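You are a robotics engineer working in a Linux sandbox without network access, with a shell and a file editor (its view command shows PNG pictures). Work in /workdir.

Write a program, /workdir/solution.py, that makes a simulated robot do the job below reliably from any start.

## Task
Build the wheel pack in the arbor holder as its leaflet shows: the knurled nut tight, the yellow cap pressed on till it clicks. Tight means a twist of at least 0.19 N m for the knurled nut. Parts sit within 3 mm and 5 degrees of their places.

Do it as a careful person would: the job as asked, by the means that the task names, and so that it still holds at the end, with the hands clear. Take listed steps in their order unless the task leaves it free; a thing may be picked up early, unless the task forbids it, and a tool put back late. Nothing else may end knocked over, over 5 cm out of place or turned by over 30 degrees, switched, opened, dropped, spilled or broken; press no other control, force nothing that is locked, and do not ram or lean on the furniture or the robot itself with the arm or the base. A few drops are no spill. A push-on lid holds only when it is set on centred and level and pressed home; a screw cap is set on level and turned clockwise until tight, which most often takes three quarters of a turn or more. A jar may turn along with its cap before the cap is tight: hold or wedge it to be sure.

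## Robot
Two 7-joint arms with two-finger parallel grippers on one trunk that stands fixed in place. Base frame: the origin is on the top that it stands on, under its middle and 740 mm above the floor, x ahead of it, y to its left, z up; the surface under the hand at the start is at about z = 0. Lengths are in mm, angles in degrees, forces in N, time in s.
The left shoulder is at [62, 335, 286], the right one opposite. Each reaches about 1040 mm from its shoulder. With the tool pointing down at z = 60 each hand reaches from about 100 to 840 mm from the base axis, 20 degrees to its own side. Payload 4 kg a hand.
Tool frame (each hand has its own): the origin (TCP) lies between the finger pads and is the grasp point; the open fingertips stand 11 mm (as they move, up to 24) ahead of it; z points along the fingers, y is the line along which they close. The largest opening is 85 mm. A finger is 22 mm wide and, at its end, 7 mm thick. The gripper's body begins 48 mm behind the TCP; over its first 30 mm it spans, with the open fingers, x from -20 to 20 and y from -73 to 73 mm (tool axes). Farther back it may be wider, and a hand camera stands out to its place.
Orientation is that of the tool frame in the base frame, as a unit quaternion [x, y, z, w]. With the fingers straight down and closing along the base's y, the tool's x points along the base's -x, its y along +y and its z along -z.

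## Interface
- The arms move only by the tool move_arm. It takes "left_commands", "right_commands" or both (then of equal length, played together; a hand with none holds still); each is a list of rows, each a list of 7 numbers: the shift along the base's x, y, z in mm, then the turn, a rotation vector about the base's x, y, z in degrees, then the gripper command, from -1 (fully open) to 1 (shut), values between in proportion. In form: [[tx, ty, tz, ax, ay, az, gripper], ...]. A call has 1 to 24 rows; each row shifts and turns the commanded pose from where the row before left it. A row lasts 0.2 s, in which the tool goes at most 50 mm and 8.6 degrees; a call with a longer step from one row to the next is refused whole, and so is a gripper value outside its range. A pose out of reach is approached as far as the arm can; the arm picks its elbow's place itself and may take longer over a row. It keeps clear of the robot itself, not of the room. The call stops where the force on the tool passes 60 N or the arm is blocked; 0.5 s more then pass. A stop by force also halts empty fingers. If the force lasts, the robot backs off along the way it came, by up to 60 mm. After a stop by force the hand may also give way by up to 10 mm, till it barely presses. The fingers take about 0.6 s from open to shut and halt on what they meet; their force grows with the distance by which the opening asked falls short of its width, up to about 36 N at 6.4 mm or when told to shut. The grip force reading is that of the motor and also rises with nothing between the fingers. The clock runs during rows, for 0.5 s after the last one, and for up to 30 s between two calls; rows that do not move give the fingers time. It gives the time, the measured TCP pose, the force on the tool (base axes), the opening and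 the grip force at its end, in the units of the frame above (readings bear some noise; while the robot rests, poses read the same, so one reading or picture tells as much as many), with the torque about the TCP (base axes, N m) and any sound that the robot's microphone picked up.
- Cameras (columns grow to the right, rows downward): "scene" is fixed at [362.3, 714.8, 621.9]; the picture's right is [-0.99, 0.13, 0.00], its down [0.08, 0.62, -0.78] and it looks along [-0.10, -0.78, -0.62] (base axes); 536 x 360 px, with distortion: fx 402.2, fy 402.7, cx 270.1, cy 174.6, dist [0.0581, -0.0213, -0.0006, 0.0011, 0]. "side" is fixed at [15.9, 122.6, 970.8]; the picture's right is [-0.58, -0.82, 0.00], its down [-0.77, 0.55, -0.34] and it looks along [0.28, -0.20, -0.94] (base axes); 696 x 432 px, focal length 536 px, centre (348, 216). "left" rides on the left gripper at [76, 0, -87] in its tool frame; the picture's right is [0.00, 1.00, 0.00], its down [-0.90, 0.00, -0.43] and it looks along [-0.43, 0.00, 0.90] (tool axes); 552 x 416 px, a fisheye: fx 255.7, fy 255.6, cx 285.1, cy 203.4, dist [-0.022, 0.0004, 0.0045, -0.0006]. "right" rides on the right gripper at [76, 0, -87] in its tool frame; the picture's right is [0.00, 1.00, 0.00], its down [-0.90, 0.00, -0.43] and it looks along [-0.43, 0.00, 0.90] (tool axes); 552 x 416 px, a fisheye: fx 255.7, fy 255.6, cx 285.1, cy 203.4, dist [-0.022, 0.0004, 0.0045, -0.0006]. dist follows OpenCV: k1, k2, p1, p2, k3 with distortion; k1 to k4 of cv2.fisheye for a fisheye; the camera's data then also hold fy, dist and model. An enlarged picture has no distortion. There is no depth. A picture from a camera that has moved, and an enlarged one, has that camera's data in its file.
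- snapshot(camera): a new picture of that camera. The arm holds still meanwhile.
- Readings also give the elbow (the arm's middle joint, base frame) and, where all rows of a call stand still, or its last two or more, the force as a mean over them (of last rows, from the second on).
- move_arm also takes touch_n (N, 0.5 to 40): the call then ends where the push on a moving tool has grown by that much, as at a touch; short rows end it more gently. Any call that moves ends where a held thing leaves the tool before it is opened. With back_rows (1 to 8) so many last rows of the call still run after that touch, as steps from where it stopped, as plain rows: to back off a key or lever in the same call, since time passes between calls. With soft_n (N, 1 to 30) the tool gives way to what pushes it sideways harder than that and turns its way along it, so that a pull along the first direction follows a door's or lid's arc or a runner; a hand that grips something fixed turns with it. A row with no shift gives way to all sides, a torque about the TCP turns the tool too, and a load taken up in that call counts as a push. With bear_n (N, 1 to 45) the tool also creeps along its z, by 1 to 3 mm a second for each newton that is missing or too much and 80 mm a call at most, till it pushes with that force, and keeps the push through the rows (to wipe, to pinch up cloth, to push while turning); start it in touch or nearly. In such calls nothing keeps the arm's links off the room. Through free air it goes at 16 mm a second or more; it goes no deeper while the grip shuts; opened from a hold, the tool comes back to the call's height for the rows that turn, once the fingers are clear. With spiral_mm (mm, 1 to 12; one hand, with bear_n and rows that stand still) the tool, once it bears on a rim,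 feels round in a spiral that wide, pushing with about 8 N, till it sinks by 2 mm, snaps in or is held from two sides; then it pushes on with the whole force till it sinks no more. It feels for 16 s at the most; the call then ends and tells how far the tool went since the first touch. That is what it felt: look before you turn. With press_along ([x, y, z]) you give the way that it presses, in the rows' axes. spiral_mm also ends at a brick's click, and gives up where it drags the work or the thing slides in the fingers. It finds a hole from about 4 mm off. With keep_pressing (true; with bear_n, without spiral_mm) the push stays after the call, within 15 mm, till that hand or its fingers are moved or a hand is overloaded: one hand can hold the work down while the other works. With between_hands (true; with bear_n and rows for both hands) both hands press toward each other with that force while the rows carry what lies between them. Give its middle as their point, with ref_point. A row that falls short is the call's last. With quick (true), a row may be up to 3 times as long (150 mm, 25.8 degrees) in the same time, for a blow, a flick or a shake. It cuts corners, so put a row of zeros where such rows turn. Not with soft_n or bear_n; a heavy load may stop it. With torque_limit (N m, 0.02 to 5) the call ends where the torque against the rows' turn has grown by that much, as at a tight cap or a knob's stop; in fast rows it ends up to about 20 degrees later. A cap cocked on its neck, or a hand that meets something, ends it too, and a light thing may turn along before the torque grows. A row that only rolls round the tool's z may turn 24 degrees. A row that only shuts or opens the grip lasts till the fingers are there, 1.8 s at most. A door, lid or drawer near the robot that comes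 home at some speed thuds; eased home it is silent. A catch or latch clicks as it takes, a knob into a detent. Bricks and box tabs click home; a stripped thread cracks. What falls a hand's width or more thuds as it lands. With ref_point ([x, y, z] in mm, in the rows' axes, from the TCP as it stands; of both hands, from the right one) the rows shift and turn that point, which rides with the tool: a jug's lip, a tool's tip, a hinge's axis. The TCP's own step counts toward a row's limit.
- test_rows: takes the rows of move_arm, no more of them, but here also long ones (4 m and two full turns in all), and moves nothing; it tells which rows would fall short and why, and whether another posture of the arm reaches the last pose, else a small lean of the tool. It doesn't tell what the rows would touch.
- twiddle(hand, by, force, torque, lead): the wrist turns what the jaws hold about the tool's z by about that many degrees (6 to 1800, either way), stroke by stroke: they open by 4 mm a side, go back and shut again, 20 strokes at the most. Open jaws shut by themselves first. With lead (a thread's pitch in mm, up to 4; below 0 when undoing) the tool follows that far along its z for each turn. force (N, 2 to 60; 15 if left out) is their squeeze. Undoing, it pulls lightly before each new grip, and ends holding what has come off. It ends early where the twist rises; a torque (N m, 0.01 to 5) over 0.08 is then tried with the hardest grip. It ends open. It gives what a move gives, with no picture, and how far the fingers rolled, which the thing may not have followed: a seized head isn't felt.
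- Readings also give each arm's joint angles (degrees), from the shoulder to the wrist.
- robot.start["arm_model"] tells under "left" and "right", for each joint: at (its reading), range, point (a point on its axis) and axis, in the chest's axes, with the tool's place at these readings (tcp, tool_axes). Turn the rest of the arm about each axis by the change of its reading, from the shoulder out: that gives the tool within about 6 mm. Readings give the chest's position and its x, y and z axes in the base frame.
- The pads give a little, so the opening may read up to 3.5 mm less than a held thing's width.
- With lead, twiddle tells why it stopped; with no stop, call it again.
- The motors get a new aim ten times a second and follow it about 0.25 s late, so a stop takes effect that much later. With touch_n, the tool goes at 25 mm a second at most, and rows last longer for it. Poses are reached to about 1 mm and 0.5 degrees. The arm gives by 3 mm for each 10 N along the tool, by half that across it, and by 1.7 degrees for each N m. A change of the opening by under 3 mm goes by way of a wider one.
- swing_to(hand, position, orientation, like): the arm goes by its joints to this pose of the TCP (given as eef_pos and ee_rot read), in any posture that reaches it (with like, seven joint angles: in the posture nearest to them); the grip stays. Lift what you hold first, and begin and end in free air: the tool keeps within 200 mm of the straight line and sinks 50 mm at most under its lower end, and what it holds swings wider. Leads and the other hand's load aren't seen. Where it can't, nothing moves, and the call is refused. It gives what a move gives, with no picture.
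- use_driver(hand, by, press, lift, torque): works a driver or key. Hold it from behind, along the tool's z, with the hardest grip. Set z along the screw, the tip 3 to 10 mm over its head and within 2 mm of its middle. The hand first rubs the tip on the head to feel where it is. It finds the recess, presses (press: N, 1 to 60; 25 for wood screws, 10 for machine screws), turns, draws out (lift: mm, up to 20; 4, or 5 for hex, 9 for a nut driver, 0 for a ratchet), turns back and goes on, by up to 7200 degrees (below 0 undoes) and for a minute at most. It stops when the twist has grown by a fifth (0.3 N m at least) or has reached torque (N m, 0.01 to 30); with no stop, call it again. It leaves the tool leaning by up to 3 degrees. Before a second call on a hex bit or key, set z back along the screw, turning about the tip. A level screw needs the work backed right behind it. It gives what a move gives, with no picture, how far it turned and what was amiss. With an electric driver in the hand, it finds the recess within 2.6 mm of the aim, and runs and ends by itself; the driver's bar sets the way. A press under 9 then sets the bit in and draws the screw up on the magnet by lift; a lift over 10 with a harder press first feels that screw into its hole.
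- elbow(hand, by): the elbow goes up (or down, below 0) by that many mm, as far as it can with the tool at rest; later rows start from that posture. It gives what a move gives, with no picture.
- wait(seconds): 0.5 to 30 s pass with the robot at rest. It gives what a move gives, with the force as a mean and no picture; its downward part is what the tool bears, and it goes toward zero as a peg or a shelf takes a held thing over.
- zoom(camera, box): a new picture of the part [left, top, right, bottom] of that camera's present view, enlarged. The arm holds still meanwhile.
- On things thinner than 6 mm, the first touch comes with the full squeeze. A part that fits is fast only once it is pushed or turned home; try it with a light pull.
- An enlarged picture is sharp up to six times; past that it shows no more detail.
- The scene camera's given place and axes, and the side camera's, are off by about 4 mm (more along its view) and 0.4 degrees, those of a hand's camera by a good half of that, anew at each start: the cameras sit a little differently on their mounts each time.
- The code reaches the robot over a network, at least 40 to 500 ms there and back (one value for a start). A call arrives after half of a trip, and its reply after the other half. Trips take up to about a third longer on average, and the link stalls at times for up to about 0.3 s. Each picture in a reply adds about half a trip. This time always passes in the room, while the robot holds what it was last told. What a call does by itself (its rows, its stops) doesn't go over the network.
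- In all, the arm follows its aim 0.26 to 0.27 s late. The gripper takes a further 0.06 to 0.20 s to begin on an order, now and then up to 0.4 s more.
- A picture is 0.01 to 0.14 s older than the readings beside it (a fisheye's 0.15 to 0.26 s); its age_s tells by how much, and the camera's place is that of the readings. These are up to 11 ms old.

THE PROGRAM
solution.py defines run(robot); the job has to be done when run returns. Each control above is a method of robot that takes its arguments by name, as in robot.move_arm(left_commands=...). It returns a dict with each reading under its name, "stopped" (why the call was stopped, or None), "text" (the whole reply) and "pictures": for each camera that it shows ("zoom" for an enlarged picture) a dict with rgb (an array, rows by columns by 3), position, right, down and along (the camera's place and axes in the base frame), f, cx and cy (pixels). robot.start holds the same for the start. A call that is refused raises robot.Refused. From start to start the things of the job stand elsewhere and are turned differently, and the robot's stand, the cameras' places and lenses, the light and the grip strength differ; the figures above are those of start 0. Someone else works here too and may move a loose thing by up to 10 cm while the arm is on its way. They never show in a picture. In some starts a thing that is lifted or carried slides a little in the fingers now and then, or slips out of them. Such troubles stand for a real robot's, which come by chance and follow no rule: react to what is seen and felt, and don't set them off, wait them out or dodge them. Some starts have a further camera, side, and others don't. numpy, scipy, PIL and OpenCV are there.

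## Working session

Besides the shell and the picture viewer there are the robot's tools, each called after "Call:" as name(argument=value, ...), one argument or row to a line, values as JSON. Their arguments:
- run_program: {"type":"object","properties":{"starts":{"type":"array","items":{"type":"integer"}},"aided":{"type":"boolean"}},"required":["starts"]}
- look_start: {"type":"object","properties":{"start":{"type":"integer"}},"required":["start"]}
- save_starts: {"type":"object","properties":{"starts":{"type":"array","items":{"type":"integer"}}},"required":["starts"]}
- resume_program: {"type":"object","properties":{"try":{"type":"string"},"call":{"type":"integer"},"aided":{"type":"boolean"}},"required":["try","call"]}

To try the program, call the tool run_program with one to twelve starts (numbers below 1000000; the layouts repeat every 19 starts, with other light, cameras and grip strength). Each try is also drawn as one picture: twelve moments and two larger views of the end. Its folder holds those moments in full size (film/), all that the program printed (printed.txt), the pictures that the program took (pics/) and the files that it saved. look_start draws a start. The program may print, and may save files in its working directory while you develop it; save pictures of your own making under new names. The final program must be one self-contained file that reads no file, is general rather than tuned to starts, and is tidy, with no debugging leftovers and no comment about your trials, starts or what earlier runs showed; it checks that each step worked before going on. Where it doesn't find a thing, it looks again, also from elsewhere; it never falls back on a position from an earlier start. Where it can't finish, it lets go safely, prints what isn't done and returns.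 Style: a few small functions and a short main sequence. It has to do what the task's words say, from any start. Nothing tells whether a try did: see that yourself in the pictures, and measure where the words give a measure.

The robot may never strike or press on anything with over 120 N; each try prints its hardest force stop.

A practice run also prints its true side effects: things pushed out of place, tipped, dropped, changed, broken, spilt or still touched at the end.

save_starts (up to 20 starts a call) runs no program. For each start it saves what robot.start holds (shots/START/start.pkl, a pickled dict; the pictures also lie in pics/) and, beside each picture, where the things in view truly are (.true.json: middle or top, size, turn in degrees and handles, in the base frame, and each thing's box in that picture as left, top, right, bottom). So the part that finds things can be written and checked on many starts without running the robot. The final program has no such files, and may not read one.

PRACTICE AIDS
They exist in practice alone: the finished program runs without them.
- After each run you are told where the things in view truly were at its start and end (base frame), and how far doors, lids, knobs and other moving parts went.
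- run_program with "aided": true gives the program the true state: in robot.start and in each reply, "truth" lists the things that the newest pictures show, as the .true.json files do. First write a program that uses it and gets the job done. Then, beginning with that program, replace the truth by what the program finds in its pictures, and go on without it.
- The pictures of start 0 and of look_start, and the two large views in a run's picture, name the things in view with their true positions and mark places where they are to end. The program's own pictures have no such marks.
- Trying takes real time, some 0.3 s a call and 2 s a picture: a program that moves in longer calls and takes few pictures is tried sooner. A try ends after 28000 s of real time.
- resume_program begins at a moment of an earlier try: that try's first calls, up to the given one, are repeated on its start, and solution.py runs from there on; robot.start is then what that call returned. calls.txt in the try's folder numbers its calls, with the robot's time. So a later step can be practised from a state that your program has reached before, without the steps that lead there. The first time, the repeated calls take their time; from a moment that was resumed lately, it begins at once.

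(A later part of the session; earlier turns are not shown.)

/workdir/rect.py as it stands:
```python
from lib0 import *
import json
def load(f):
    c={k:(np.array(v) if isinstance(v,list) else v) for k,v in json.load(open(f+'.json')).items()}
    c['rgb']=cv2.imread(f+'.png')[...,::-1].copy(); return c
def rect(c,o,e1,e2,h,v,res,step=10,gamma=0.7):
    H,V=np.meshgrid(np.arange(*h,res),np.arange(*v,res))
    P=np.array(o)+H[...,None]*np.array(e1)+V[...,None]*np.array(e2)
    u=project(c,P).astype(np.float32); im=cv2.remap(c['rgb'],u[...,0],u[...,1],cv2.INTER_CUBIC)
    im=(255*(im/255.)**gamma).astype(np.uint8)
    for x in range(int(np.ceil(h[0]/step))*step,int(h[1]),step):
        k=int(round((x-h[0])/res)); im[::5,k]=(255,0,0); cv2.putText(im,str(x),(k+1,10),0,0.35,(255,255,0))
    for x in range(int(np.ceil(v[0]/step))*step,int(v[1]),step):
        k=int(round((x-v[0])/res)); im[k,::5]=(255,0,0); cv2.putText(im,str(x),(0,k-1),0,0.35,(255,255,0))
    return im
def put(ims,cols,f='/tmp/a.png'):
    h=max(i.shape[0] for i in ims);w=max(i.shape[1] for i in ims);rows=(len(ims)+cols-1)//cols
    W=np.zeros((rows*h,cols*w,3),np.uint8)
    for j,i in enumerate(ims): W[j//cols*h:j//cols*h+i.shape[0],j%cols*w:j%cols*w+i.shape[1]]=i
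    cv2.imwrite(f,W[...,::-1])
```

```bash
cd /workdir; cat src/60_plan* src/70_looking*
```

```text
# ---------------------------------------------------------------- planning

WALL, BACK, SHELF = -525, 375, (250, 370)  # the work place, from the holder: right wall, back wall, shelf's edge and height
GAPS = ((10, 3, 0), (6, 2.5, 1), (4, 2, 3), (2, 1.5, 7))  # room beside the hand, room under it, and what so little costs
HOVER, OVER_ARBOR = 40.0, 240.0


def grown(heights, gap):
    return cv2.dilate(heights, cv2.getStructuringElement(cv2.MORPH_ELLIPSE, (2 * (gap // CELL) + 1,) * 2))


class Room:
    """What the arms have to keep clear of: the heights of the things on the bench, the walls and the shelf."""

    def __init__(self, heights, holder):
        self.heights, self.holder = heights, holder
        self.near = [grown(heights, gap) + under for gap, under, _ in GAPS]
        self.far = grown(heights, 20)

    def crowding(self, points):
        """The cost of the little room that there is around these points."""
        cells = cell_of(points)
        return next((cost for heights, (_, _, cost) in zip(self.near, GAPS) if (heights[cells] < points[:, 2]).all()), np.inf)

    def arm_space(self, arm, joints):
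        """How far the arm and its hand stay from the two walls, the shelf, the parked arm and the things on the bench."""
        elbow, wrist, pose = arm.chain(joints)
        links = np.vstack([np.linspace(elbow, wrist, 6), np.linspace(wrist, pose[0], 6)[:3]])
        points = np.vstack([links, placed(pose, hand_skin(OPEN)[::13])])
        girth = 52 * (np.arange(len(points)) < len(links))
        x, y, z = (points - self.holder[0]).T
        parked = np.linalg.norm((points - arm.shoulder * [0.5, -1, 0])[:, :2], axis=1) - 95 + 999 * (z < 200)
        over = z - self.far[cell_of(points)] + 999 * (girth == 0)
        return (np.array([y - WALL, BACK - x, np.maximum(SHELF[0] - x, SHELF[1] - z), parked, over]) - girth).min(1)

    def headroom(self, pose, load):
        points = placed(pose, load)
        return (points[:, 2] - self.far[cell_of(points)]).min()


def joint_margin(joints):
    return np.minimum(joints - JOINT_RANGES[:, 0], JOINT_RANGES[:, 1] - joints).min()


def strain(room, arm, poses):
    """The cost of the arm's postures on a straight way through these poses."""
    joints = [arm.solve(pose) for pose in poses]
    if any(q is None for q in joints) or np.abs(np.diff(joints, axis=0)).max(initial=0) > 45:
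        return np.inf
    margin = min(min(joint_margin(q), abs(q[5]) - 5) for q in joints)
    space = min(room.arm_space(arm, q).min() for q in (joints[0], joints[-1])) if margin > 5 else 0
    if space < 12:
        return np.inf
    return 0.1 * max(25 - margin, 0) + 0.05 * max(40 - space, 0) + 0.01 * abs(joints[0][4]) + 0.02 * max(55 - joints[0][3], 0)


def raised(pose, load, level=OVER_ARBOR):
    """The pose, lifted till the load's lowest point is at that level."""
    return shifted(pose, Z * max(level - placed(pose, load)[:, 2].min(), 0))


def column(low, high):
    return [shifted(low, k * (high[0] - low[0])) for k in (0, 1 / 3, 2 / 3, 1)]


def routes(arm, goal):
    """Ways through the air, as lists of joint angles: direct, lifted at the ends, or by a hub."""
    start, end = arm.joints, arm.solve(goal)
    yield [start, end]
    for lift in (50, 100):
        first, last = arm.solve(shifted(arm.pose, lift * Z)), arm.solve(shifted(goal, lift * Z))
        yield [start, first, last, end]
    for x, y, z in product((300, 200), (100, 250), (330, 420)):
        hub = arm.solve((np.array([x, 0, z]) + y * arm.outward, tool(0)))
        for first, last in ((end, end), (start, start), (start, end)):
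            yield [start, np.r_[hub[:6], first[6]], np.r_[hub[:6], last[6]], end]


def travel(room, arm, goal):
    """Swings the arm through free air to the pose."""
    if arm.solve(goal) is None:
        raise Failed(f"the {arm.side} arm does not reach that far")
    load = arm.load()[::3]

    def clearance(joints):
        return np.r_[room.arm_space(arm, joints), room.headroom(arm.chain(joints)[2], load)]

    def steps(route, size):
        return [q for a, b in zip(route, route[1:]) for q in np.linspace(a, b, 2 + int(np.abs((b - a) / size).max()))[1:]]

    needed = np.minimum(np.minimum(clearance(arm.joints), clearance(arm.solve(goal))) - 8, 20)
    for route in routes(arm, goal):
        if all(q is not None and joint_margin(q) > 0 for q in route[1:]) and all((clearance(q) > needed).all() for q in steps(route, 4)):
            for joints in steps(route, np.array([65] * 6 + [170]))[:-1]:
                if np.abs(joints - arm.joints).max() > 2:
                    arm.swing(joints, arm.chain(joints)[2])
            return arm.swing(route[-1], goal)
    raise Failed(f"the {arm.side} arm finds no free way")


@dataclass(eq=False)
class Grasp:
    """A way to hold a part: the tool's pose in the part's frame, and the opening with which the fingers come."""
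    pose: tuple
    opening: float
    cost: float


def grasps(part, leans):
    radius, low, high = part.band
    tip, line = tip_depth(2 * radius), np.outer(np.arange(low + 0.25, high, 0.5), Z)
    heights = (26, 34, 44, 60, 92, 100) if part.shape is ARBOR else np.arange(high + 3, low, -3)[:7]
    for lean, height, depth, gap in product(leans, heights, (3, 9), (6, 3.5)):
        axes, opening = tool(0, lean), min(2 * (radius + gap), OPEN)
        pose = height * Z + (depth - tip) * axes[:, 2], axes
        x, _, z = placed(inverse(pose), line).T
        contact = 0.5 * ((np.abs(x) < 10) & (z < tip - 1) & (z > tip - 36)).sum()
        skin = placed(inverse(pose), part.shape.skin[::3])
        if contact >= 4.5 and not in_hand(skin, 2 * radius, 3) and not in_hand(skin, opening, 3):
            weak = 0.4 * max(min(10, high - low - 1) - contact, 0) + 0.04 * max(18 - contact, 0)
            yield Grasp(pose, opening, weak + 0.01 * abs(lean) + (lean < 0) + (gap < 6) * 2 + (depth < 9) * abs(lean) / 60)


def fall(part, hold, stack):
    """How far over its seat the part is when the hand has come as near to the stack (points) as it may."""
    width = 2 * part.band[0]
    for height in np.arange(0, 160, 4.0):
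        points = placed(hold, stack - (part.seat + height) * Z)
        if not in_hand(points, width, 4) and not in_hand(points, min(width + 8, OPEN), 4):
            return height
    return np.inf


def placing(room, arm, part, hold, targets):
    """Of the part's target poses the one that suits the arm best: its cost, and the tool's pose there."""
    width, best = 2 * part.band[0], (np.inf, None)
    load = np.vstack([hand_skin(width)[::7], placed(hold, part.shape.skin[::23])])
    for target in targets:
        pose = compose(target, inverse(hold))
        if pose[1][2, 2] < 0.1:
            cost = strain(room, arm, column(pose, raised(pose, load, carrying_level(part))))
            if cost < best[0]:
                cost += room.crowding(placed(pose, np.vstack([hand_skin(width), hand_skin(min(width + 8, OPEN))])))
                best = min(best, (cost, pose), key=lambda choice: choice[0])
    return best


def carrying_level(part):
    return 160.0 if part.shape is ARBOR else OVER_ARBOR


@dataclass(eq=False)
class Plan:
    arm: Arm
    grasp: Grasp
    pose: tuple  # of the tool as it grips
    cost: float

    @property
    def hover(self):
        return shifted(self.pose, -HOVER * self.pose[1][:, 2])

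    def resembles(self, other):
        return np.linalg.norm(self.pose[0] - other.pose[0]) < 10 and np.linalg.norm(turn_vector(self.pose[1] @ other.pose[1].T)) < 25


def ways_to_grip(part, leans):
    """All grasps from all sides, the likeliest first: cost, grasp, the tool's pose and the part's pose in the tool."""
    centre, axes = part.pose
    sides = [axes @ turn(X, flip) @ turn(Z, azimuth) for flip in ((0, 180) if part.reversible else (0,)) for azimuth in range(0, 360, 10)]
    ways = []
    for grasp, side in product(grasps(part, leans), sides):
        pose = compose((centre, side), grasp.pose)
        tilt = np.degrees(np.arccos(np.clip(-pose[1][2, 2], -1, 1)))
        lever = np.linalg.norm((pose[0] + 12 * pose[1][:, 2] - placed(part.pose, 23 * Z))[:2]) if part.shape is ARBOR else 0
        if tilt < 72:
            ways.append((grasp.cost + 0.02 * tilt + 3 * abs(pose[1][2, 1]) ** 2 + 0.1 * max(lever - 8, 0), grasp, pose))
    return sorted(ways, key=lambda way: way[0])


def plan_grip(room, arms, part, leans, onward, failed):
    """The cheapest plan to pick the part up. onward(arm, grasp, hold) gives the cost of what is to follow."""
    width, best = 2 * part.band[0], None
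    for cost, grasp, pose in ways_to_grip(part, leans):
        if best and cost > best.cost:
            break
        plan, fingers = Plan(None, grasp, pose, cost), hand_skin(grasp.opening)
        cost += max(room.crowding(placed(pose, hand_skin(width))), room.crowding(placed(pose, fingers)))
        if cost >= (best.cost if best else np.inf) or any(plan.resembles(other) for other in failed):
            continue
        cost += max(room.crowding(placed(shifted(pose, -back * pose[1][:, 2]), fingers)) for back in (15, HOVER)) / 2
        hold = compose(inverse(pose), part.pose)
        load = np.vstack([fingers[::7], placed(hold, part.shape.skin[::23])])
        for arm in arms:
            total = cost + 0.5 * (arm is not arms[0]) + strain(room, arm, column(pose, raised(pose, load, carrying_level(part))))
            if total < (best.cost if best else np.inf) and strain(room, arm, column(plan.hover, raised(plan.hover, fingers))) < np.inf:
                total += onward(arm, grasp, hold)
                if total < (best.cost if best else np.inf):
                    best = Plan(arm, grasp, pose, total)
    return best


# ---------------------------------------------------------------- looking around

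PARKED = np.array([0, -15, 0, 50, 0, 70, 0.0])
SURE = 0.42  # the least score at which a part counts as found


class Job:
    """What is known of the work place."""

    def __init__(self, robot):
        self.arms = [Arm(robot, "left"), Arm(robot, "right")]  # the one at work comes first
        self.parts = kit()
        self.holder = np.array([300.0, 100, 0]), np.eye(3)  # till it is seen, the walls are taken to be near
        self.heights = np.full(CELLS.shape[:2], 200, np.float32)

    def room(self, *without):
        parts = [part for part in self.parts if part.pose is not None and part not in without]
        return Room(np.maximum(self.heights, part_heights(parts)), self.holder)

    @property
    def stack(self):
        return [part for part in self.parts if part.fitted]


def park(job, arm):
    if np.abs(arm.joints - PARKED).max() > 10:
        travel(job.room(), arm, arm.chain(PARKED)[2])


def go(job, arm, pose):
    """Takes the arm to a pose in free air, with the other one out of its way."""
    job.arms.sort(key=lambda other: other is not arm)
    park(job, job.arms[1])
    travel(job.room(), arm, pose)


def overviews(job, stations):
    """Wide views of the bench from these stations (x, y, lean), each by the arm that it suits."""
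    room, views = job.room(), []
    for x, y, lean in stations:
        pose = np.array([x, y, 300.0]), tool(0, lean)
        costs = [strain(room, arm, [pose]) + 1.5 * k for k, arm in enumerate(job.arms)]
        if min(costs) < np.inf:
            arm = job.arms[int(np.argmin(costs))]
            go(job, arm, pose)
            views.append(arm.view(placed(pose, np.array([14, 0, 300])), 180))
    return views


def looking(point, azimuth, lean, off, height=345):
    """The tool's pose from which the camera, at that height, sees the point by so many degrees off the tool's z."""
    axes = tool(azimuth, lean)
    sight = axes @ turn(Y, -off)[:, 2]
    return point + sight * (height - point[2]) / sight[2] - axes @ CAMERA, axes


def viewpoints(job, arm, point, slope, without=()):
    """For each bearing from which the arm can look at the point at that slope: the cost, and the tool's pose."""
    room, everything, found = job.room(*without), job.room(), {}
    for bearing, height in product(range(0, 360, 20), (350, 400)):
        for pose in looking(point, bearing, 20 - slope, 20, height), looking(point, bearing + 180, slope - 5, -5, height):
            sight = np.linspace(point, placed(pose, CAMERA), 60)[4:]
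            cost = strain(everything, arm, [pose]) + height / 100 + 0.01 * angle(pose[1][:, 2], -Z)
            if cost < np.inf and everything.headroom(pose, hand_skin(OPEN)[::5]) > 25 and placed(pose, hand_skin(OPEN))[:, 2].min() > 225:
                cost += 4 * (room.near[0][cell_of(sight)] > sight[:, 2]).any() + np.abs(arm.solve(pose) - arm.joints).max() / 300
                found[bearing] = min(found.get(bearing, (np.inf,)), (cost, pose), key=lambda choice: choice[0])
    return found


def close_views(job, arm, point, radius, slope=28, without=()):
    """Two enlarged views of what lies around the point, from well apart."""
    found = viewpoints(job, arm, point, slope, without)
    if len(found) < 2:
        raise Failed(f"the {arm.side} camera cannot get there")
    pair = min(product(found, found), key=lambda ab: found[ab[0]][0] + found[ab[1]][0] + 4 * (heading(ab[0] - ab[1])[0] + 0.6) ** 2)
    arm.grip(OPEN)
    views = []
    for bearing in sorted(pair, key=lambda bearing: np.abs(arm.solve(found[bearing][1]) - arm.joints).max()):
        go(job, arm, found[bearing][1])
        views.append(arm.view(point, radius))
    return views


def measure_holder(job, arm):
    """Each arm measures the holder for itself, and with that the mount of its camera."""
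    point, views = job.holder[0] + 30 * Z, []
    ahead = np.degrees(np.arctan2(*(point - arm.shoulder)[1::-1]))
    for azimuth, lean, off in ((-110, 0, 20), (0, 10, -5), (110, 0, 20), (55, 0, 20), (-55, 0, 20), (0, -10, 20)):
        pose = looking(point, ahead + azimuth, lean, off)
        if strain(job.room(), arm, [pose]) < np.inf:
            go(job, arm, pose)
            views.append(arm.view(point, 80))
        measured = calibrate(views, job.holder) if len(views) >= 3 else None
        if measured:
            arm.holder, arm.mount[:] = measured
            return
    raise Failed("the holder does not show well enough to measure it")


def locate_holder(job):
    for arm in job.arms:
        park(job, arm)
    views = []
    for stations in ([(300, 90, 5), (300, -70, 5)], [(400, 0, 10), (250, 0, 0)], [(320, 240, 5), (320, -220, 5)]):
        views += overviews(job, stations)
        pose, score = find_holder(views)
        if score > 0.45:
            job.holder = pose
            for arm in list(job.arms):
                measure_holder(job, arm)
            job.holder = job.arms[0].holder
            return
    raise Failed("the holder was not found")


def survey(job, wanted):
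    """Looks over the whole bench for the loose parts and for what stands in the way, till the wanted part is found."""
    for rows in (((250, 0), (400, 12)), ((200, -15), (330, 5), (430, 25))):
        places = job.holder[0][1] + np.arange(-385, 560, 110) + 35 * (len(rows) - 2)
        stations = [(x, y, lean) for k, y in enumerate(places) for x, lean in rows[::(-1) ** k]]
        views = overviews(job, stations if job.arms[0].side == "right" else stations[::-1])
        known = job.stack
        for part in sorted(job.parts, key=lambda part: (-max(part.shape.radius, 20), part.colour in ("grey", "black"), part.colour)):
            if not part.fitted:
                pose, score = find(views, part, known)
                part.pose = pose if score > SURE else None
                known += [part] if score > SURE else []
        job.heights = bench_heights(views, job.holder, known)
        if wanted.pose is not None:
            return
    raise Failed(f"the {wanted.name} was not found")


def middle_of(part):
    """The part's middle, and the radius around it that a picture has to show."""
    shape = part.shape
    return placed(part.pose, (shape.low + shape.high) / 2 * Z), np.hypot(shape.radius, (shape.high - shape.low) / 2) + 20


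def inspect(job, arm, part):
    """Measures the part's pose from near by."""
    views = close_views(job, arm, *middle_of(part), slope=36 if part.shape is ARBOR else 28, without=[part])
    pose, score = max(fit_near(views, part, part.pose[0]), refine(views, part.shape, part.pose), key=lambda fit: fit[1])
    if score < SURE:
        part.pose = None
        raise Failed(f"the {part.name} is no longer where it was")
    part.pose = refine(views, part.shape, pose, reaches=(0.7, 0.5, 0.5, 0.4))[0]
    if part.shape is ARBOR:
        part.pose = foot_pose(views, part.pose)
```

```bash
cd /workdir; cat src/80_job*; cat dev/dev.py; cat dev/exp.py; cat lg.sh last.sh tr.py
```

```text
# ---------------------------------------------------------------- handling the parts

TOUCH = 7.0
LEANS = (0, 15, 30, 40, 48, 56, 70, 90, -15, -30, -45, -60, -90)
ARBOR_TOP, SHOULDER_TOP = SOCKET_TOP + FLANGE + TIP, SOCKET_TOP + FLANGE + SHOULDER


def stack_points(job):
    """Points all over the pack as it stands, from the holder's origin."""
    return np.vstack([np.zeros((1, 3))] + [part.shape.skin[::5] + part.seat * Z for part in job.stack])


def upright(part, hold):
    """The part's pose in the tool frame, with the end up that is to be up."""
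    flip = part.reversible and hold[1][:, 2] @ [1, 0, -10] < 0
    return hold[0], hold[1] @ turn(X, 180 * flip)


def targets(arm, part, height):
    """The poses in which the part may come onto the holder, at that height over its seat."""
    step = 90 if part.shape is ARBOR else 15
    return [(arm.holder[0] + (part.seat + height) * Z, arm.holder[1] @ turn(Z, yaw)) for yaw in range(0, 360, step)]


def plan_fitting(job, part, failed):
    room, stack = job.room(part, *job.stack), stack_points(job)

    @lru_cache(maxsize=None)
    def cost(arm, grasp, yaw):
        hold = compose(inverse(grasp.pose), (0 * Z, turn(Z, yaw)))
        height = fall(part, inverse(grasp.pose), stack)
        if part.seat + height + part.shape.low > SHOULDER_TOP - 8 and height > 0:
            return np.inf
        return 0.06 * max(height - 15, 0) + placing(room, arm, part, hold, targets(arm, part, height))[0]

    def onward(arm, grasp, hold):
        yaw = turn_vector(grasp.pose[1] @ hold[1])[2] if part.shape is ARBOR else 0
        return cost(arm, grasp, round(yaw) % 90)

    return plan_grip(job.room(part), job.arms, part, (0,) if part.name == "knurled nut" else LEANS, onward, failed)


def holds_part(arm):
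    return abs(arm.read("grip_width") - 2 * arm.part.band[0] + 1) < 3


def lift(arm, level=OVER_ARBOR):
    arm.move(raised(arm.pose, arm.load(), level), step=15)


def pick(job, part, plan):
    arm = plan.arm
    arm.grip(plan.grasp.opening)
    go(job, arm, raised(plan.hover, arm.load()))
    if arm.settle(plan.hover, touch_n=TOUCH):
        raise Failed(f"the hand met something over the {part.name}")
    pose, score = refine([arm.view(*middle_of(part))], part.shape, part.pose, reaches=(3, 2, 1, 1, 0.7), freedom=np.eye(6)[:2])
    if score < 0.3:
        raise Failed(f"the {part.name} has moved")
    goal = shifted(plan.pose, pose[0] - part.pose[0])
    for back in (25, 12, 0):
        if arm.settle(shifted(goal, -back * goal[1][:, 2]), step=2.5, touch_n=TOUCH):
            break
    if np.linalg.norm(arm.pose[0] - goal[0]) > 3.5:
        raise Failed(f"the hand met something beside the {part.name}")
    arm.grip(0)
    arm.part, arm.hold, part.pose = part, compose(inverse(arm.pose), pose), None
    if not holds_part(arm):
        raise Failed(f"the fingers did not get the {part.name}")
    arm.move(shifted(arm.pose, 20 * Z), step=4)
    lift(arm, carrying_level(part))


def measure_hold(arm):
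    """Looks how the part sits in the fingers: they leave it free to slide along the pads and to turn between them."""
    part, axes = arm.part, arm.pose[1]
    if not holds_part(arm):
        raise Failed(f"the {part.name} slipped out")
    centre, own = compose(arm.pose, arm.hold)
    own = frame(own[:, 2] - axes[:, 1] * (own[:, 2] @ axes[:, 1]), own[:, 0])
    centre = centre - axes[:, 1] * ((centre - arm.pose[0]) @ axes[:, 1])
    view = arm.view(centre, part.shape.radius + (45 if part.shape is ARBOR else 22))
    freedom = np.vstack([np.c_[axes.T, np.zeros((3, 3))], np.r_[0, 0, 0, axes[:, 1]]])
    poses = [(centre, turn(axes[:, 1], tilt) @ own) for tilt in range(-30, 31, 5)]
    shifts = lattice(np.arange(-12, 12.1, 1), [0], np.arange(-8, 16.1, 1.5)).reshape(-1, 3) @ axes.T
    pose, score = best_fit([view], part.shape, [(centre, own)] + search([view], part.shape, poses, shifts, blur=0.7),
                           reaches=(2, 1.5, 1, 1, 0.7, 0.5, 0.5, 0.4), freedom=freedom)
    if score < 0.2:
        raise Failed(f"the {part.name} does not show clearly in the fingers")
    before, arm.hold = arm.hold, compose(inverse(arm.pose), pose)
    return np.linalg.norm(arm.hold[0] - before[0]) + 0.3 * angle(arm.hold[1][:, 2], before[1][:, 2])


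def bring_over(job, arm, mouth):
    """Holds the part upright just over the mouth (a height). Gives the tool's pose as far down as the hand may take the part."""
    part = arm.part
    measure_hold(arm)
    for _ in range(4):
        height = fall(part, arm.hold, stack_points(job))
        _, low = placing(job.room(*job.stack), arm, part, arm.hold, targets(arm, part, height)) if height < np.inf else (0, None)
        if low is None:
            raise Failed(f"the {part.name} sits badly in the fingers")
        target = compose(low, arm.hold)
        over = shifted(low, (mouth + 8 - part.shape.low - target[0][2]) * Z)
        lift(arm, carrying_level(part))
        go(job, arm, raised(over, arm.load(), carrying_level(part)))
        if not arm.settle(over, touch_n=TOUCH) and measure_hold(arm) < 3:
            low = compose(target, inverse(arm.hold))
            arm.settle(shifted(low, (over[0][2] - low[0][2] - 4) * Z), step=3, touch_n=TOUCH)
            return low
    raise Failed(f"the {part.name} keeps sliding in the fingers")


def slide_down(arm, level):
    """Lowers the tool to that height in steps, giving way to what guides the part. Gives how far it stops short."""
    free, push = arm.read("force"), np.zeros(3)
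    for _ in range(int((arm.pose[0][2] - level) / 8) + 4):
        down = min(arm.pose[0][2] - level, 12)
        if down < 0.8 or push[2] > TOUCH:
            break
        aside = 0.13 * push[:2] * (np.linalg.norm(push[:2]) > 2)
        stopped = arm.play([[*(aside / 4), -down / 4, 0, 0, 0]] * 4, touch_n=TOUCH)
        push = arm.read("force") - free
    return arm.pose[0][2] - level


def let_go(arm):
    """Opens the fingers and takes the hand straight up."""
    arm.grip(2 * arm.part.band[0] + (12 if arm.part.band[0] < 12 else 8))
    arm.part = None
    lift(arm)


def seat_arbor(job, arm, part):
    low = bring_over(job, arm, SOCKET_TOP)
    if slide_down(arm, low[0][2] - 2) > 6:
        raise Failed("the arbor does not go into its socket")
    let_go(arm)


def thread_on(job, arm, part):
    low = bring_over(job, arm, ARBOR_TOP)
    bottom = low[0][2] - placed(compose(low, arm.hold), part.shape.low * Z)[2]
    arm.settle(shifted(low, (SHOULDER_TOP + 3 + bottom - low[0][2]) * Z), step=4, touch_n=TOUCH)
    slide_down(arm, low[0][2] + 1)
    if arm.pose[0][2] - bottom > SHOULDER_TOP - 4:
        raise Failed(f"the {part.name} does not go over the arbor's shoulder")
    let_go(arm)


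def screw_on(job, arm, part):
    low = bring_over(job, arm, ARBOR_TOP)
    raise SystemExit


def press_on(job, arm, part):
    raise SystemExit


def check_seat(job, arm, part):
    seat = targets(arm, part, 0)[0]
    part.pose = seat
    views = close_views(job, arm, *middle_of(part), slope=38, without=job.stack + [part])
    pose, score = refine(views, part.shape, seat, reaches=(2, 1.5, 1, 1, 0.7, 0.7), freedom=np.eye(6)[:3])
    part.fitted = score > 0.3 and np.linalg.norm(pose[0] - seat[0]) < 2.5
    if not part.fitted:
        raise Failed(f"the {part.name} is not on its seat")


def fit(job, part):
    failed = []
    if part.pose is None:
        survey(job, part)
    plan = plan_fitting(job, part, failed)
    inspect(job, plan.arm if plan else job.arms[0], part)
    plan = plan_fitting(job, part, failed)
    if plan is None:
        raise Failed(f"no way to grip the {part.name}")
    pick(job, part, plan)
    {"arbor": seat_arbor, "knurled nut": screw_on, "yellow cap": press_on}.get(part.name, thread_on)(job, plan.arm, part)
    check_seat(job, plan.arm, part)


def build(job):
    if job.arms[0].holder is None:
        locate_holder(job)
    for part in job.parts:
        if not part.fitted:
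            fit(job, part)


def run(robot):
    job = Job(robot)
    build(job)


# ================================================================ DEV ONLY
import pickle, time, os, sys, json, resource
np.set_printoptions(suppress=True, precision=1, linewidth=220)
_log = open('log.txt', 'w')
class _G: n = 0; t = 0; truth = {}; k = 0; job = None; cost = {}; t0 = time.time()
def L(*a): print(f'[{_G.n} {_G.t:.0f}s]', *a, file=_log, flush=True)
TN = {'arbor': 'wheel arbor', 'wide wheel': 'wide grinding wheel', 'narrow wheel': 'narrow grinding wheel', 'cup wheel': 'cup grinding wheel', 'yellow cap': 'thread cap'}
class _Robot:
    def __init__(s, r): s.r = r; s.start = r.start; s.Refused = r.Refused
    def __getattr__(s, name):
        def call(**kw):
            _G.n += 1; t0 = time.time()
            try: r = getattr(s.r, name)(**kw)
            except s.r.Refused as e: L('    REFUSED', name, e); raise
            _G.t = r.get('t', _G.t); c = _G.cost.setdefault(name, [0, 0]); c[0] += 1; c[1] += round(time.time() - t0, 1)
            for t in r.get('truth', []): _G.truth[t['name']] = t
            h = kw.get('hand') or ('left' if 'left_commands' in kw else 'right' if 'right_commands' in kw else None)
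            if h:
                ex = [x for x in r['text'].split('\n') if not x.startswith(('left', 'right', 'chest', 't:', 'truth', 'stops so', 'stopped in'))]
                rows = kw.get(h + '_commands'); d = f"{len(rows)}x{np.sum(rows, 0)[:6]}" if rows else ''
                L('   ', h[0], name[:5], d, {k: v for k, v in kw.items() if k not in ('hand', 'position', 'orientation', 'like', h + '_commands', 'touch_n')} or '', r[h + '_eef_pos'], 'F', r[h + '_force'], 'M', r[h + '_ft_torque'], 'w', r[h + '_grip_width'],
                  np.round(r[h + '_joint angles']).astype(int) if name == 'swing_to' else '', ('STOP ' + r['stopped'][:90]) if r['stopped'] else '', [x[:400] for x in ex] or '')
            return r
        return call
def _draw(v, shape, pose, sz=360):
    im = (255 * (np.clip(v.rgb, 0, 255) / 255.) ** 0.75).astype(np.uint8)
    if pose is not None:
        p, _, g, w = match(v, shape, pose, 0.6)
        for q, k in zip(v.project(p), w): cv2.circle(im, (int(q[0] * 4), int(q[1] * 4)), 6, (0, 255, 0) if k > 0.3 else (255, 0, 255), -1, shift=2)
    return cv2.resize(im, (sz, sz), interpolation=cv2.INTER_AREA)
_views = []
_view0 = Arm.view
def _view(s, *a):
    v = _view0(s, *a); _views.append(v); del _views[:-2]; return v
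Arm.view = _view
def _save(tag, views, shape, pose):
    for v in views:
        _G.k += 1; im = _draw(v, shape, pose); cv2.putText(im, f'{_G.n} {tag}', (4, 14), 0, 0.45, (255, 255, 0)); cv2.imwrite(f'fit_{_G.k:03d}.jpg', im[..., ::-1])
_last = {}
def _wrap(name, before=None, after=None):
    f = globals()[name]
    def g(*a, **kw):
        t = time.time()
        if before: before(*a, **kw)
        try: r = f(*a, **kw)
        except Failed as e:
            L(name, 'FAILED', e); raise
        if after: after(r, time.time() - t, *a, **kw)
        return r
    globals()[name] = g
def _err(part, pose):
    T = _G.truth.get(TN.get(part.name, part.name))
    if pose is None: return 'None'
    c = pose[0] + pose[1][:, 2] * (56 if part.shape is ARBOR else 0)
    return f"{c} tilt {angle(pose[1][:, 2], Z):.1f} yaw {np.degrees(np.arctan2(pose[1][1, 0], pose[1][0, 0])) % 90:.1f}" + (f" TRUE {T['centre']} {T['tilt']} {T['yaw'] % 90}" if T else '')
def _dump(job, *a):
    _G.job = job; rb = [a.robot for a in job.arms]; rd = [a.reading for a in job.arms]
    for x in job.arms: x.robot = None; x.reading = {k: v for k, v in x.reading.items() if k != 'pictures'}
    st = dict(holder=job.holder, heights=job.heights.astype(np.float16), parts=[(p.pose, p.fitted) for p in job.parts],
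              arms=[{k: (v.name if k == 'part' and v else v) for k, v in vars(x).items() if k != 'lens'} for x in job.arms])
    pickle.dump(st, open(f'state_{_G.n}.pkl', 'wb'))
    for x, r in zip(job.arms, rb): x.robot = r
def restore(job, path, keep_reading=False):
    st = pickle.load(open(path, 'rb')); job.holder = st['holder']; job.heights = st['heights'].astype(np.float32)
    for p, (pose, fitted) in zip(job.parts, st['parts']): p.pose, p.fitted = pose, fitted
    by = {a.side: a for a in job.arms}; job.arms = [by[d['side']] for d in st['arms']]
    for a, d in zip(job.arms, st['arms']):
        for k, v in d.items():
            if k not in ('robot', 'reading') or (k == 'reading' and keep_reading): setattr(a, k, v)
        a.part = next((p for p in job.parts if p.name == d['part']), None)
def _keep(name):
    return lambda r, t, *a, **k: _last.__setitem__(name, r)
_wrap('refine', after=_keep('refine')); _wrap('best_fit', after=_keep('best')); _wrap('fit_near', after=_keep('near'))
_wrap('find_holder', after=lambda r, t, v: L('holder', r[0][0], f'{r[1]:.2f}'))
_wrap('measure_holder', after=lambda r, t, job, arm: L('calib', arm.side, arm.holder[0], turn_vector(arm.holder[1]), arm.mount))
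_wrap('find', after=lambda r, t, v, part, o: L('find', part.name, f'{r[1]:.2f}', _err(part, r[0]), f'{t:.0f}s'))
_wrap('fit', before=lambda job, part, *a: (_dump(job), L('=====', part.name, f'real {time.time() - _G.t0:.0f}s mem {resource.getrusage(0).ru_maxrss >> 10}')))
_wrap('inspect', after=lambda r, t, job, arm, part: (L('inspect', part.name, f"{_last['near'][1]:.2f}", _err(part, part.pose)), _save('inspect', _views[-2:], FOOT if part.shape is ARBOR else part.shape, part.pose), _dump(job)))
def _plan(r, t, *a):
    if r is None: return L('plan None', f'{t:.1f}s')
    g = r.grasp; L('plan', r.arm.side, f'cost {r.cost:.1f} lean {np.degrees(np.arctan2(g.pose[1][0, 2], -g.pose[1][2, 2])):.0f} tcp', g.pose[0], 'open', g.opening, 'z', np.round(r.pose[1][:, 2] * 100), 'x', np.round(r.pose[1][:, 0] * 100), f'{t:.1f}s')
_wrap('plan_grip', after=_plan)
def _hold(r, t, arm):
    L('hold', arm.hold[0], 'axis', np.round(arm.hold[1][:, 2] * 100, 1), f"score {_last['best'][1]:.2f} change {r:.1f}"); _save('hold', _views[-1:], arm.part.shape, _last['best'][0])
_wrap('measure_hold', after=_hold)
_wrap('pick', after=lambda r, t, job, part, plan: (L('picked', f"hover score {_last['refine'][1]:.2f} shift", _last['refine'][0][0] - compose(plan.pose, inverse(plan.grasp.pose))[0]), _save('hover', _views[-1:], part.shape, _last['refine'][0]), _dump(job)))
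_wrap('bring_over', after=lambda r, t, job, arm, m: (L('over; low', r[0], 'part at', compose(r, arm.hold)[0]), _dump(job)))
_wrap('slide_down', after=lambda r, t, *a: L(f'slid, short {r:.1f}'))
_wrap('check_seat', after=lambda r, t, job, arm, part: (L('seat', f"{_last['refine'][1]:.2f}", _last['refine'][0][0] - part.pose[0], _err(part, part.pose)), _save('seat', _views[-2:], part.shape, _last['refine'][0])))
_run0, _Job0 = run, Job
class Job(_Job0):
    def __init__(s, robot):
        if os.path.exists('/workdir/resume.txt') and robot.start['t'] > 0:
            path = open('/workdir/resume.txt').read().strip(); st = robot.start
            robot.start = dict(st, pictures=pickle.load(open(os.path.dirname(path) + '/lens.pkl', 'rb')))
            _Job0.__init__(s, robot); restore(s, path); _G.n = int(path.split('_')[-1][:-4])
        else: _Job0.__init__(s, robot)
        pickle.dump({a.side: a.lens for a in s.arms}, open('lens.pkl', 'wb')); _G.job = s
def run(robot):
    robot = _Robot(robot)
    try:
        if os.path.exists('/workdir/dev/exp.py') and robot.start['t'] > 0: exec(open('/workdir/dev/exp.py').read(), globals()); experiment(Job(robot))
        else: _run0(robot)
    except (Failed, SystemExit) as e: print('ENDED', repr(e))
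    finally: L(_G.cost, time.process_time()); print(f'calls {_G.n} sim {_G.t:.0f}s real {time.time() - _G.t0:.0f}s mem {resource.getrusage(0).ru_maxrss >> 10}')
def tr(arm, name):
    r = arm.robot.snapshot(camera='scene'); T = _G.truth.get(name); L('TRUTH', name, T and (T['centre'], T['yaw'], T['tilt'], T['foot_top_z']))
def get(job, part):
    for k in range(3):
        try:
            if part.pose is None: survey(job, part)
            plan = plan_fitting(job, part, []); inspect(job, plan.arm, part); plan = plan_fitting(job, part, []); pick(job, part, plan)
            return plan.arm, bring_over(job, plan.arm, ARBOR_TOP)
        except Failed:
            for a in job.arms: a.part = None
def experiment(job):
    arm = job.arms[0]; nut = 'knurled nut'; arm.part = None; arm.move(shifted(arm.pose, 50 * Z)); job.parts[8].pose = (np.array([480, 8, 8.]), np.eye(3))
    arm, low = get(job, job.parts[8])
    slide_down(arm, low[0][2]); tr(arm, nut)
    arm.call('twiddle', by=360, lead=1.75, force=15); tr(arm, nut)
    for k in range(3):
        s = arm.call('twiddle', by=1800, lead=1.75, force=15, torque=0.3); tr(arm, nut)
        if s: break
    arm.grip(0); arm.play([[0, 0, 0, 0, 0, -2]] * 15, torque_limit=0.3); tr(arm, nut)
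    let_go(arm); job.parts[8].pose = targets(arm, job.parts[8], 0)[0]; job.parts[8].fitted = True
    arm, low = get(job, job.parts[9]); cap = 'thread cap'
    for k in range(12):
        arm.move(shifted(arm.pose, -3 * Z), step=1, touch_n=20); tr(arm, cap)
        if arm.read('force')[2] > 35: break
    measure_hold(arm); let_go(arm); tr(arm, cap)
#!/bin/bash
# short log of a run (default: the last)
d=$(ls -d /workdir/runs/${1:-}* | tail -1); echo $d; grep -av '^\[[0-9]* [0-9]*s\]     [lr] ' $d/log.txt | cut -c1-${2:-200}
#!/bin/bash
ls -d /workdir/runs/* | tail -${1:-1}
import json,glob
def truth(i):
    d={}
    for f in sorted(glob.glob(f'/workdir/shots/{i}/pics/*.true.json')):
        for t in json.load(open(f))['things']:
            k=t['name']
            if k in d and d[k]['centre']!=t['centre']: k=k+str(t['centre'])
            d[k]=t
    return d
if __name__=='__main__':
    for i in range(19):
        print('---',i)
        for k,t in sorted(truth(i).items()):
            if 'carton' in k: continue
            print('  %-24s'%k[:24],[int(x) for x in t['centre']],[int(x) for x in t['size']],int(t['yaw']),t['tilt'],[int(x) for x in t['foot_top_z']],{a:b for a,b in t.items() if a not in('name','centre','size','yaw','tilt','foot_top_z','box')} or '')
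```

View /workdir/start0/pics/000_scene.png

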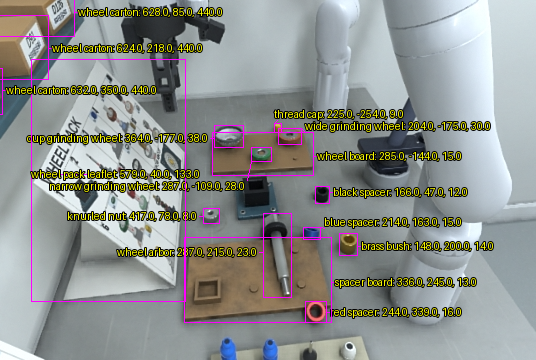

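```bash
cd /workdir; python3 tr.py | grep -v -i 'leaflet\|kit\|hose' | head -150; cat dat.py t8.py t14.py; cat /tmp/mon.txt | tail -3
```

```text
--- 0
  black spacer             [166, 47, 12] [32, 32, 24] 24 0 [0, 24] 
  blue spacer              [214, 163, 15] [32, 32, 15] -7 33 [-3, 32] 
  brass bush               [148, 200, 14] [32, 32, 28] 144 0 [0, 28] 
  cup grinding wheel       [364, -177, 38] [75, 75, 28] -93 0 [24, 52] 
  knurled nut              [417, 78, 8] [34, 34, 16] -128 0 [0, 16] 
  narrow grinding wheel    [287, -109, 28] [50, 50, 8] -93 0 [24, 32] 
  red spacer               [244, 339, 16] [32, 32, 18] -75 30 [-2, 33] 
  spacer board             [336, 245, 13] [160, 250, 26] -92 0 [0, 26] 
  thread cap               [225, -254, 9] [19, 19, 18] -115 0 [0, 18] 
  wheel arbor              [287, 215, 23] [48, 48, 184] 0 91 [-12, 58] 
  wheel board              [285, -144, 15] [160, 250, 29] -93 0 [0, 29] 
  wide grinding wheel      [204, -175, 30] [60, 60, 12] -93 0 [24, 36] 
--- 1
  black spacer             [201, 160, 12] [32, 32, 24] -104 0 [0, 24] 
  blue spacer              [250, 56, 8] [32, 32, 15] 150 0 [0, 15] 
  brass bush               [442, -47, 14] [32, 32, 28] 118 0 [0, 28] 
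  cup grinding wheel       [312, -222, 38] [75, 75, 28] -108 0 [24, 52] 
  knurled nut              [477, 9, 8] [34, 34, 16] -91 0 [0, 16] 
  narrow grinding wheel    [255, -135, 28] [50, 50, 8] -108 0 [24, 32] 
  red spacer               [488, 88, 21] [32, 32, 18] -127 0 [12, 30] 
  spacer board             [365, 155, 13] [160, 250, 26] -90 0 [0, 26] 
  thread cap               [139, -95, 21] [19, 19, 18] -133 0 [12, 30] 
  wheel arbor              [397, 258, 92] [48, 48, 184] 50 0 [0, 184] 
  wide grinding wheel      [158, -177, 30] [60, 60, 12] -108 0 [24, 36] 
--- 2
  black spacer             [458, 72, 12] [32, 32, 24] 2 0 [0, 24] 
  blue spacer              [204, 28, 8] [32, 32, 15] 46 0 [0, 15] 
  brass bush               [454, -24, 14] [32, 32, 28] -48 0 [0, 28] 
  cup grinding wheel       [452, -241, 38] [75, 75, 28] -68 0 [24, 52] 
  knurled nut              [212, 225, 20] [34, 34, 16] 81 0 [12, 28] 
  narrow grinding wheel    [353, -210, 28] [50, 50, 8] -68 0 [24, 32] 
  red spacer               [242, 113, 21] [32, 32, 18] -25 0 [12, 30] 
  spacer board             [279, 190, 13] [160, 250, 26] -78 0 [0, 26] 
  thread cap               [364, -116, 9] [19, 19, 18] 173 180 [0, 18] 
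  wheel arbor              [309, 239, 104] [48, 48, 184] -69 0 [12, 196] 
  wheel board              [366, -243, 15] [160, 250, 29] -68 0 [0, 29] 
  wide grinding wheel      [305, -305, 30] [60, 60, 12] -68 0 [24, 36] 
--- 3
  black spacer             [147, -89, 12] [32, 32, 24] 129 0 [0, 24] 
  blue spacer              [249, -43, 8] [32, 32, 15] -95 0 [0, 15] 
  brass bush               [327, 255, 15] [32, 32, 28] -1 90 [-4, 35] 
  cup grinding wheel       [356, -263, 38] [75, 75, 28] -91 0 [24, 52] 
  knurled nut              [173, 54, 8] [34, 34, 16] -174 0 [0, 16] 
  narrow grinding wheel    [277, -197, 28] [50, 50, 8] -91 0 [24, 32] 
  red spacer               [147, 157, 9] [32, 32, 18] 54 0 [0, 18] 
  spacer board             [324, 141, 13] [160, 250, 26] -93 0 [0, 26] 
  thread cap               [348, -361, 9] [19, 19, 18] 21 0 [0, 18] 
  wheel arbor              [254, 137, 104] [48, 48, 184] -62 0 [12, 196] 
  wheel board              [277, -232, 15] [160, 250, 29] -91 0 [0, 29] 
  wide grinding wheel      [196, -266, 30] [60, 60, 12] -91 0 [24, 36] 
--- 4
  black spacer             [496, -26, 12] [32, 32, 24] -61 0 [0, 24] 
  blue spacer              [427, -56, 8] [32, 32, 15] -167 0 [0, 15] 
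  brass bush               [199, 240, 14] [32, 32, 28] 79 0 [0, 28] 
  cup grinding wheel       [463, -209, 38] [75, 75, 28] -90 0 [24, 52] 
  knurled nut              [224, 80, 8] [34, 34, 16] 178 0 [0, 16] 
  narrow grinding wheel    [384, -144, 28] [50, 50, 8] -90 0 [24, 32] 
  red spacer               [371, 298, 9] [32, 32, 18] -145 0 [0, 18] 
  spacer board             [344, 195, 13] [160, 250, 26] -86 0 [0, 26] 
  thread cap               [212, -224, 9] [19, 19, 18] 112 0 [0, 18] 
  wheel arbor              [531, 249, 92] [48, 48, 184] 78 0 [0, 184] 
  wheel board              [384, -179, 15] [160, 250, 29] -90 0 [0, 29] 
  wide grinding wheel      [303, -213, 30] [60, 60, 12] -90 0 [24, 36] 
--- 5
  black spacer             [278, 381, 18] [32, 32, 24] -170 30 [-1, 38] 
  blue spacer              [491, 167, 8] [32, 32, 15] -102 0 [0, 15] 
  brass bush               [379, 161, 14] [32, 32, 28] -146 0 [0, 28] 
  cup grinding wheel       [401, -134, 38] [75, 75, 28] -91 0 [24, 52] 
  knurled nut              [285, 23, 8] [34, 34, 16] -88 0 [0, 16] 
  narrow grinding wheel    [322, -68, 28] [50, 50, 8] -91 0 [24, 32] 
  red spacer               [216, 247, 9] [32, 32, 18] 125 0 [0, 18] 
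  spacer board             [382, 289, 13] [160, 250, 26] -89 0 [0, 26] 
  thread cap               [357, 5, 9] [19, 19, 18] 152 0 [0, 18] 
  wheel arbor              [214, 133, 92] [48, 48, 184] -63 0 [0, 184] 
  wheel board              [321, -103, 15] [160, 250, 29] -91 0 [0, 29] 
  wide grinding wheel      [241, -137, 30] [60, 60, 12] -91 0 [24, 36] 
--- 6
  black spacer             [473, -115, 12] [32, 32, 24] -9 0 [0, 24] 
  blue spacer              [238, 79, 14] [32, 32, 15] 134 27 [-3, 31] 
  brass bush               [199, -3, 14] [32, 32, 28] 140 0 [0, 28] 
  cup grinding wheel       [450, -330, 38] [75, 75, 28] -90 0 [24, 52] 
  knurled nut              [241, -119, 8] [34, 34, 16] -63 0 [0, 16] 
  narrow grinding wheel    [370, -265, 28] [50, 50, 8] -90 0 [24, 32] 
  red spacer               [353, -181, 9] [32, 32, 18] -126 0 [0, 18] 
  spacer board             [376, 86, 13] [160, 250, 26] -91 0 [0, 26] 
  thread cap               [296, -401, 9] [19, 19, 18] 124 0 [0, 18] 
  wheel arbor              [352, 288, 23] [48, 48, 184] 0 91 [-12, 58] 
  wheel board              [370, -300, 15] [160, 250, 29] -90 0 [0, 29] 
  wide grinding wheel      [290, -335, 30] [60, 60, 12] -90 0 [24, 36] 
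--- 7
  black spacer             [228, 285, 12] [32, 32, 24] 166 0 [0, 24] 
  blue spacer              [281, 91, 8] [32, 32, 15] 14 0 [0, 15] 
  brass bush               [479, 74, 14] [32, 32, 28] -7 0 [0, 28] 
  cup grinding wheel       [344, -236, 38] [75, 75, 28] -107 0 [24, 52] 
  knurled nut              [338, 70, 8] [34, 34, 16] 177 0 [0, 16] 
  narrow grinding wheel    [286, -151, 28] [50, 50, 8] -107 0 [24, 32] 
  red spacer               [364, 177, 21] [32, 32, 18] 102 0 [12, 30] 
  spacer board             [386, 189, 13] [160, 250, 26] -91 0 [0, 26] 
  thread cap               [216, -38, 9] [19, 19, 18] 95 0 [0, 18] 
  wheel arbor              [510, 401, 17] [48, 48, 184] -178 97 [-27, 61] 
  wheel board              [276, -184, 15] [160, 250, 29] -107 0 [0, 29] 
  wide grinding wheel      [189, -194, 30] [60, 60, 12] -107 0 [24, 36] 
--- 8
  black spacer             [492, 400, 12] [32, 32, 24] 138 0 [0, 24] 
  blue spacer              [216, 303, 8] [32, 32, 15] -83 0 [0, 15] 
  brass bush               [474, 22, 14] [32, 32, 28] 52 0 [0, 28] 
  cup grinding wheel       [404, -173, 38] [75, 75, 28] -98 0 [24, 52] 
  knurled nut              [485, 131, 8] [34, 34, 16] -109 0 [0, 16] 
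  narrow grinding wheel    [334, -98, 28] [50, 50, 8] -98 0 [24, 32] 
  red spacer               [316, 144, 16] [32, 32, 18] -178 31 [-3, 35] 
  spacer board             [370, 280, 13] [160, 250, 26] -90 0 [0, 26] 
  thread cap               [243, 128, 9] [19, 19, 18] -14 0 [0, 18] 
  wheel arbor              [384, 142, 104] [48, 48, 184] -126 0 [12, 196] 
  wide grinding wheel      [245, -157, 30] [60, 60, 12] -98 0 [24, 36] 
--- 9
  black spacer             [204, 56, 12] [32, 32, 24] -56 0 [0, 24] 
  blue spacer              [438, -46, 8] [32, 32, 15] 125 0 [0, 15] 
  brass bush               [215, 269, 14] [32, 32, 28] -33 0 [0, 28] 
  cup grinding wheel       [384, -217, 38] [75, 75, 28] -80 0 [24, 52] 
  knurled nut              [189, 199, 8] [34, 34, 16] 170 0 [0, 16] 
  narrow grinding wheel    [294, -167, 28] [50, 50, 8] -80 0 [24, 32] 
  red spacer               [420, 30, 16] [32, 32, 18] 54 34 [-4, 36] 
  spacer board             [373, 214, 13] [160, 250, 26] -88 0 [0, 26] 
  thread cap               [267, 50, 9] [19, 19, 18] -35 0 [0, 18] 
  wheel arbor              [411, 288, 104] [48, 48, 184] -101 0 [12, 196] 
  wheel board              [300, -201, 15] [160, 250, 29] -80 0 [0, 29] 
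  wide grinding wheel      [227, -250, 30] [60, 60, 12] -80 0 [24, 36] 
--- 10
  black spacer             [366, 247, 24] [32, 32, 24] 176 0 [12, 36] 
  blue spacer              [308, 25, 15] [32, 32, 15] 171 32 [-2, 31] 
  brass bush               [322, 153, 23] [32, 32, 28] -111 39 [0, 47] 
  cup grinding wheel       [400, -130, 38] [75, 75, 28] -90 0 [24, 52] 
  knurled nut              [208, 382, 8] [34, 34, 16] -2 0 [0, 16] 
  narrow grinding wheel    [320, -65, 28] [50, 50, 8] -90 0 [24, 32] 
  red spacer               [395, 175, 21] [32, 32, 18] -2 0 [12, 30] 
  spacer board             [325, 244, 13] [160, 250, 26] -92 0 [0, 26] 
  thread cap               [260, -201, 9] [19, 19, 18] -27 0 [0, 18] 
  wheel arbor              [240, 72, 92] [48, 48, 184] -43 0 [0, 184] 
  wheel board              [320, -100, 15] [160, 250, 29] -90 0 [0, 29] 
  wide grinding wheel      [240, -135, 30] [60, 60, 12] -90 0 [24, 36] 
--- 11
  black spacer             [304, -46, 18] [32, 32, 24] -159 26 [-2, 38] 
  blue spacer              [479, 154, 16] [32, 32, 15] -76 44 [-3, 36] 
  brass bush               [423, -70, 20] [32, 32, 28] -44 27 [-2, 41] 
  cup grinding wheel       [336, -285, 38] [75, 75, 28] -112 0 [24, 52] 
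  knurled nut              [416, 53, 15] [34, 34, 16] -33 30 [-2, 32] 
  narrow grinding wheel    [286, -195, 28] [50, 50, 8] -112 0 [24, 32] 
  red spacer               [490, 22, 9] [32, 32, 18] -133 0 [0, 18] 
  spacer board             [348, 180, 13] [160, 250, 26] -90 0 [0, 26] 
import pickle, numpy as np, cv2
from sol import *
from rect import put
def white_of(pics):
    px=np.vstack([p['rgb'][::4,::4].reshape(-1,3) for p in pics]).astype(float)
    m=(np.ptp(px,axis=1)<0.25*px.max(1))&(px.max(1)>60); w=np.median(px[m]/px[m][:,1:2],0); return w
def load(n):
    log,th=pickle.load(open(f'/workdir/data/{n}.pkl','rb'))
    W={h:white_of([l[3] for l in log[1:] if l[0]=='survey' and l[1]==h]) for h in('left','right')}
    M={h:np.zeros(6) for h in W}; V={}
    for l in log[1:]:
        v=View(l[3],W[l[1]],M[l[1]]); v.hand=l[1]; V.setdefault(l[0],[]).append(v)
    return V,M,th,log[0][1]
HY={0:(320,40),1:(370,-10),2:(370,-10),3:(320,-60),4:(370,-10),5:(370,90),6:(370,-110),7:(370,-10),8:(370,90),9:(370,-10),10:(320,90),11:(370,-10),12:(370,-10),13:(320,-10),14:(320,-10),15:(370,-10),16:(370,90),17:(370,90),18:(370,-10)}
def draw(v,shapes,c=None,half=None,sz=450,edges=False,reach=0.7):
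    im=np.clip(v.rgb,0,255).astype(np.uint8)
    if edges:
        im=im.copy(); e=np.round(v.edges[0]).astype(int).clip(0,551); im[e[:,1],e[:,0]]=(255,255,255)
    if c is None: u=v.size/2-0.5;h=v.size[0]/2
    else: u=v.project(np.array(c,float));h=half*v.scale(np.array(c,float))
    s=sz/(2*h); A=np.array([[s,0,sz/2-s*u[0]],[0,s,sz/2-s*u[1]]]); im=cv2.warpAffine(im,A,(sz,sz),flags=cv2.INTER_CUBIC)
    im=(255*(im/255.)**0.75).astype(np.uint8)
    for sh,pose in shapes:
        p,_,g,w=match(v,sh,pose,reach)
        for q,k in zip(v.project(p),w):
            x,y=A@[*q,1]; cv2.circle(im,(int(round(x*4)),int(round(y*4))),4,(0,255,0) if k>0.3 else (255,0,255),-1,shift=2)
    return im
from dat import *
import time,sys
np.set_printoptions(suppress=True,linewidth=200)
cal=pickle.load(open('data/cal.pkl','rb'))
TN={'arbor':'wheel arbor','wide wheel':'wide grinding wheel','narrow wheel':'narrow grinding wheel','cup wheel':'cup grinding wheel','yellow cap':'thread cap'}
def ld(n):
    V,M,th,st=load(n)
    for h in M: M[h][:]=cal[n][h][1]
    return V,th
def mid(p,pose): return pose[0]+pose[1][:,2]*(56 if p.name=='arbor' else 0)
if __name__=='__main__':
  found={}
  for n in map(int,sys.argv[1:]):
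    V,th=ld(n);t=time.time();K=kit();done=[];o=f'{n} '
    for i in (2,4,6,0,1,5,7,9,3,8):
        p=K[i];f=find(V['survey'],p,done);T=th[TN.get(p.name,p.name)]
        if f[0][0] is None: o+=f'[{p.name} NONE] ';continue
        p.pose=f[0][0];e=np.linalg.norm(mid(p,p.pose)-T['centre']);tl=angle(p.pose[1][:,2],Z);te=abs(tl-T['tilt'])
        if p.reversible: te=min(te,abs(180-tl-T['tilt']))
        sec=max([s for q,s in f[1:] if q is not None and np.linalg.norm(q[0]-p.pose[0])>15]+[0])
        o+=f"{p.name[:4]} {f[0][1]:.2f}/{sec:.2f}"+(f" ***e{e:.0f},t{te:.0f}" if e>3.5 or te>6 else "")+" | ";done.append(p)
    print(o,round(time.time()-t),flush=True)
from t8 import *
def cm(H,top=150): return cv2.applyColorMap(np.uint8(np.clip(np.sqrt(np.maximum(H,0)/top),0,1)*255),cv2.COLORMAP_TURBO)[...,::-1]
out=[]
for n in map(int,sys.argv[1:]):
    V,th=ld(n);vs=V['survey'];t=time.time();print(n,[th[k]['centre'] for k in th if 'board' in k])
    H=bench_heights(vs,cal[n]['left'][0]);print(time.time()-t)
    m=np.dstack([mosaic(vs,[v.rgb[...,k] for v in vs],CELLS+12*Z) for k in range(3)])
    out.append(np.uint8(np.clip(.6*m+.5*cm(H)*(H>0)[...,None],0,255))[70:370][::-1,::-1][:,60:-60])
put(out,3)
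05:30:43 0 310
05:30:53 0 301
05:31:03 0 298
```

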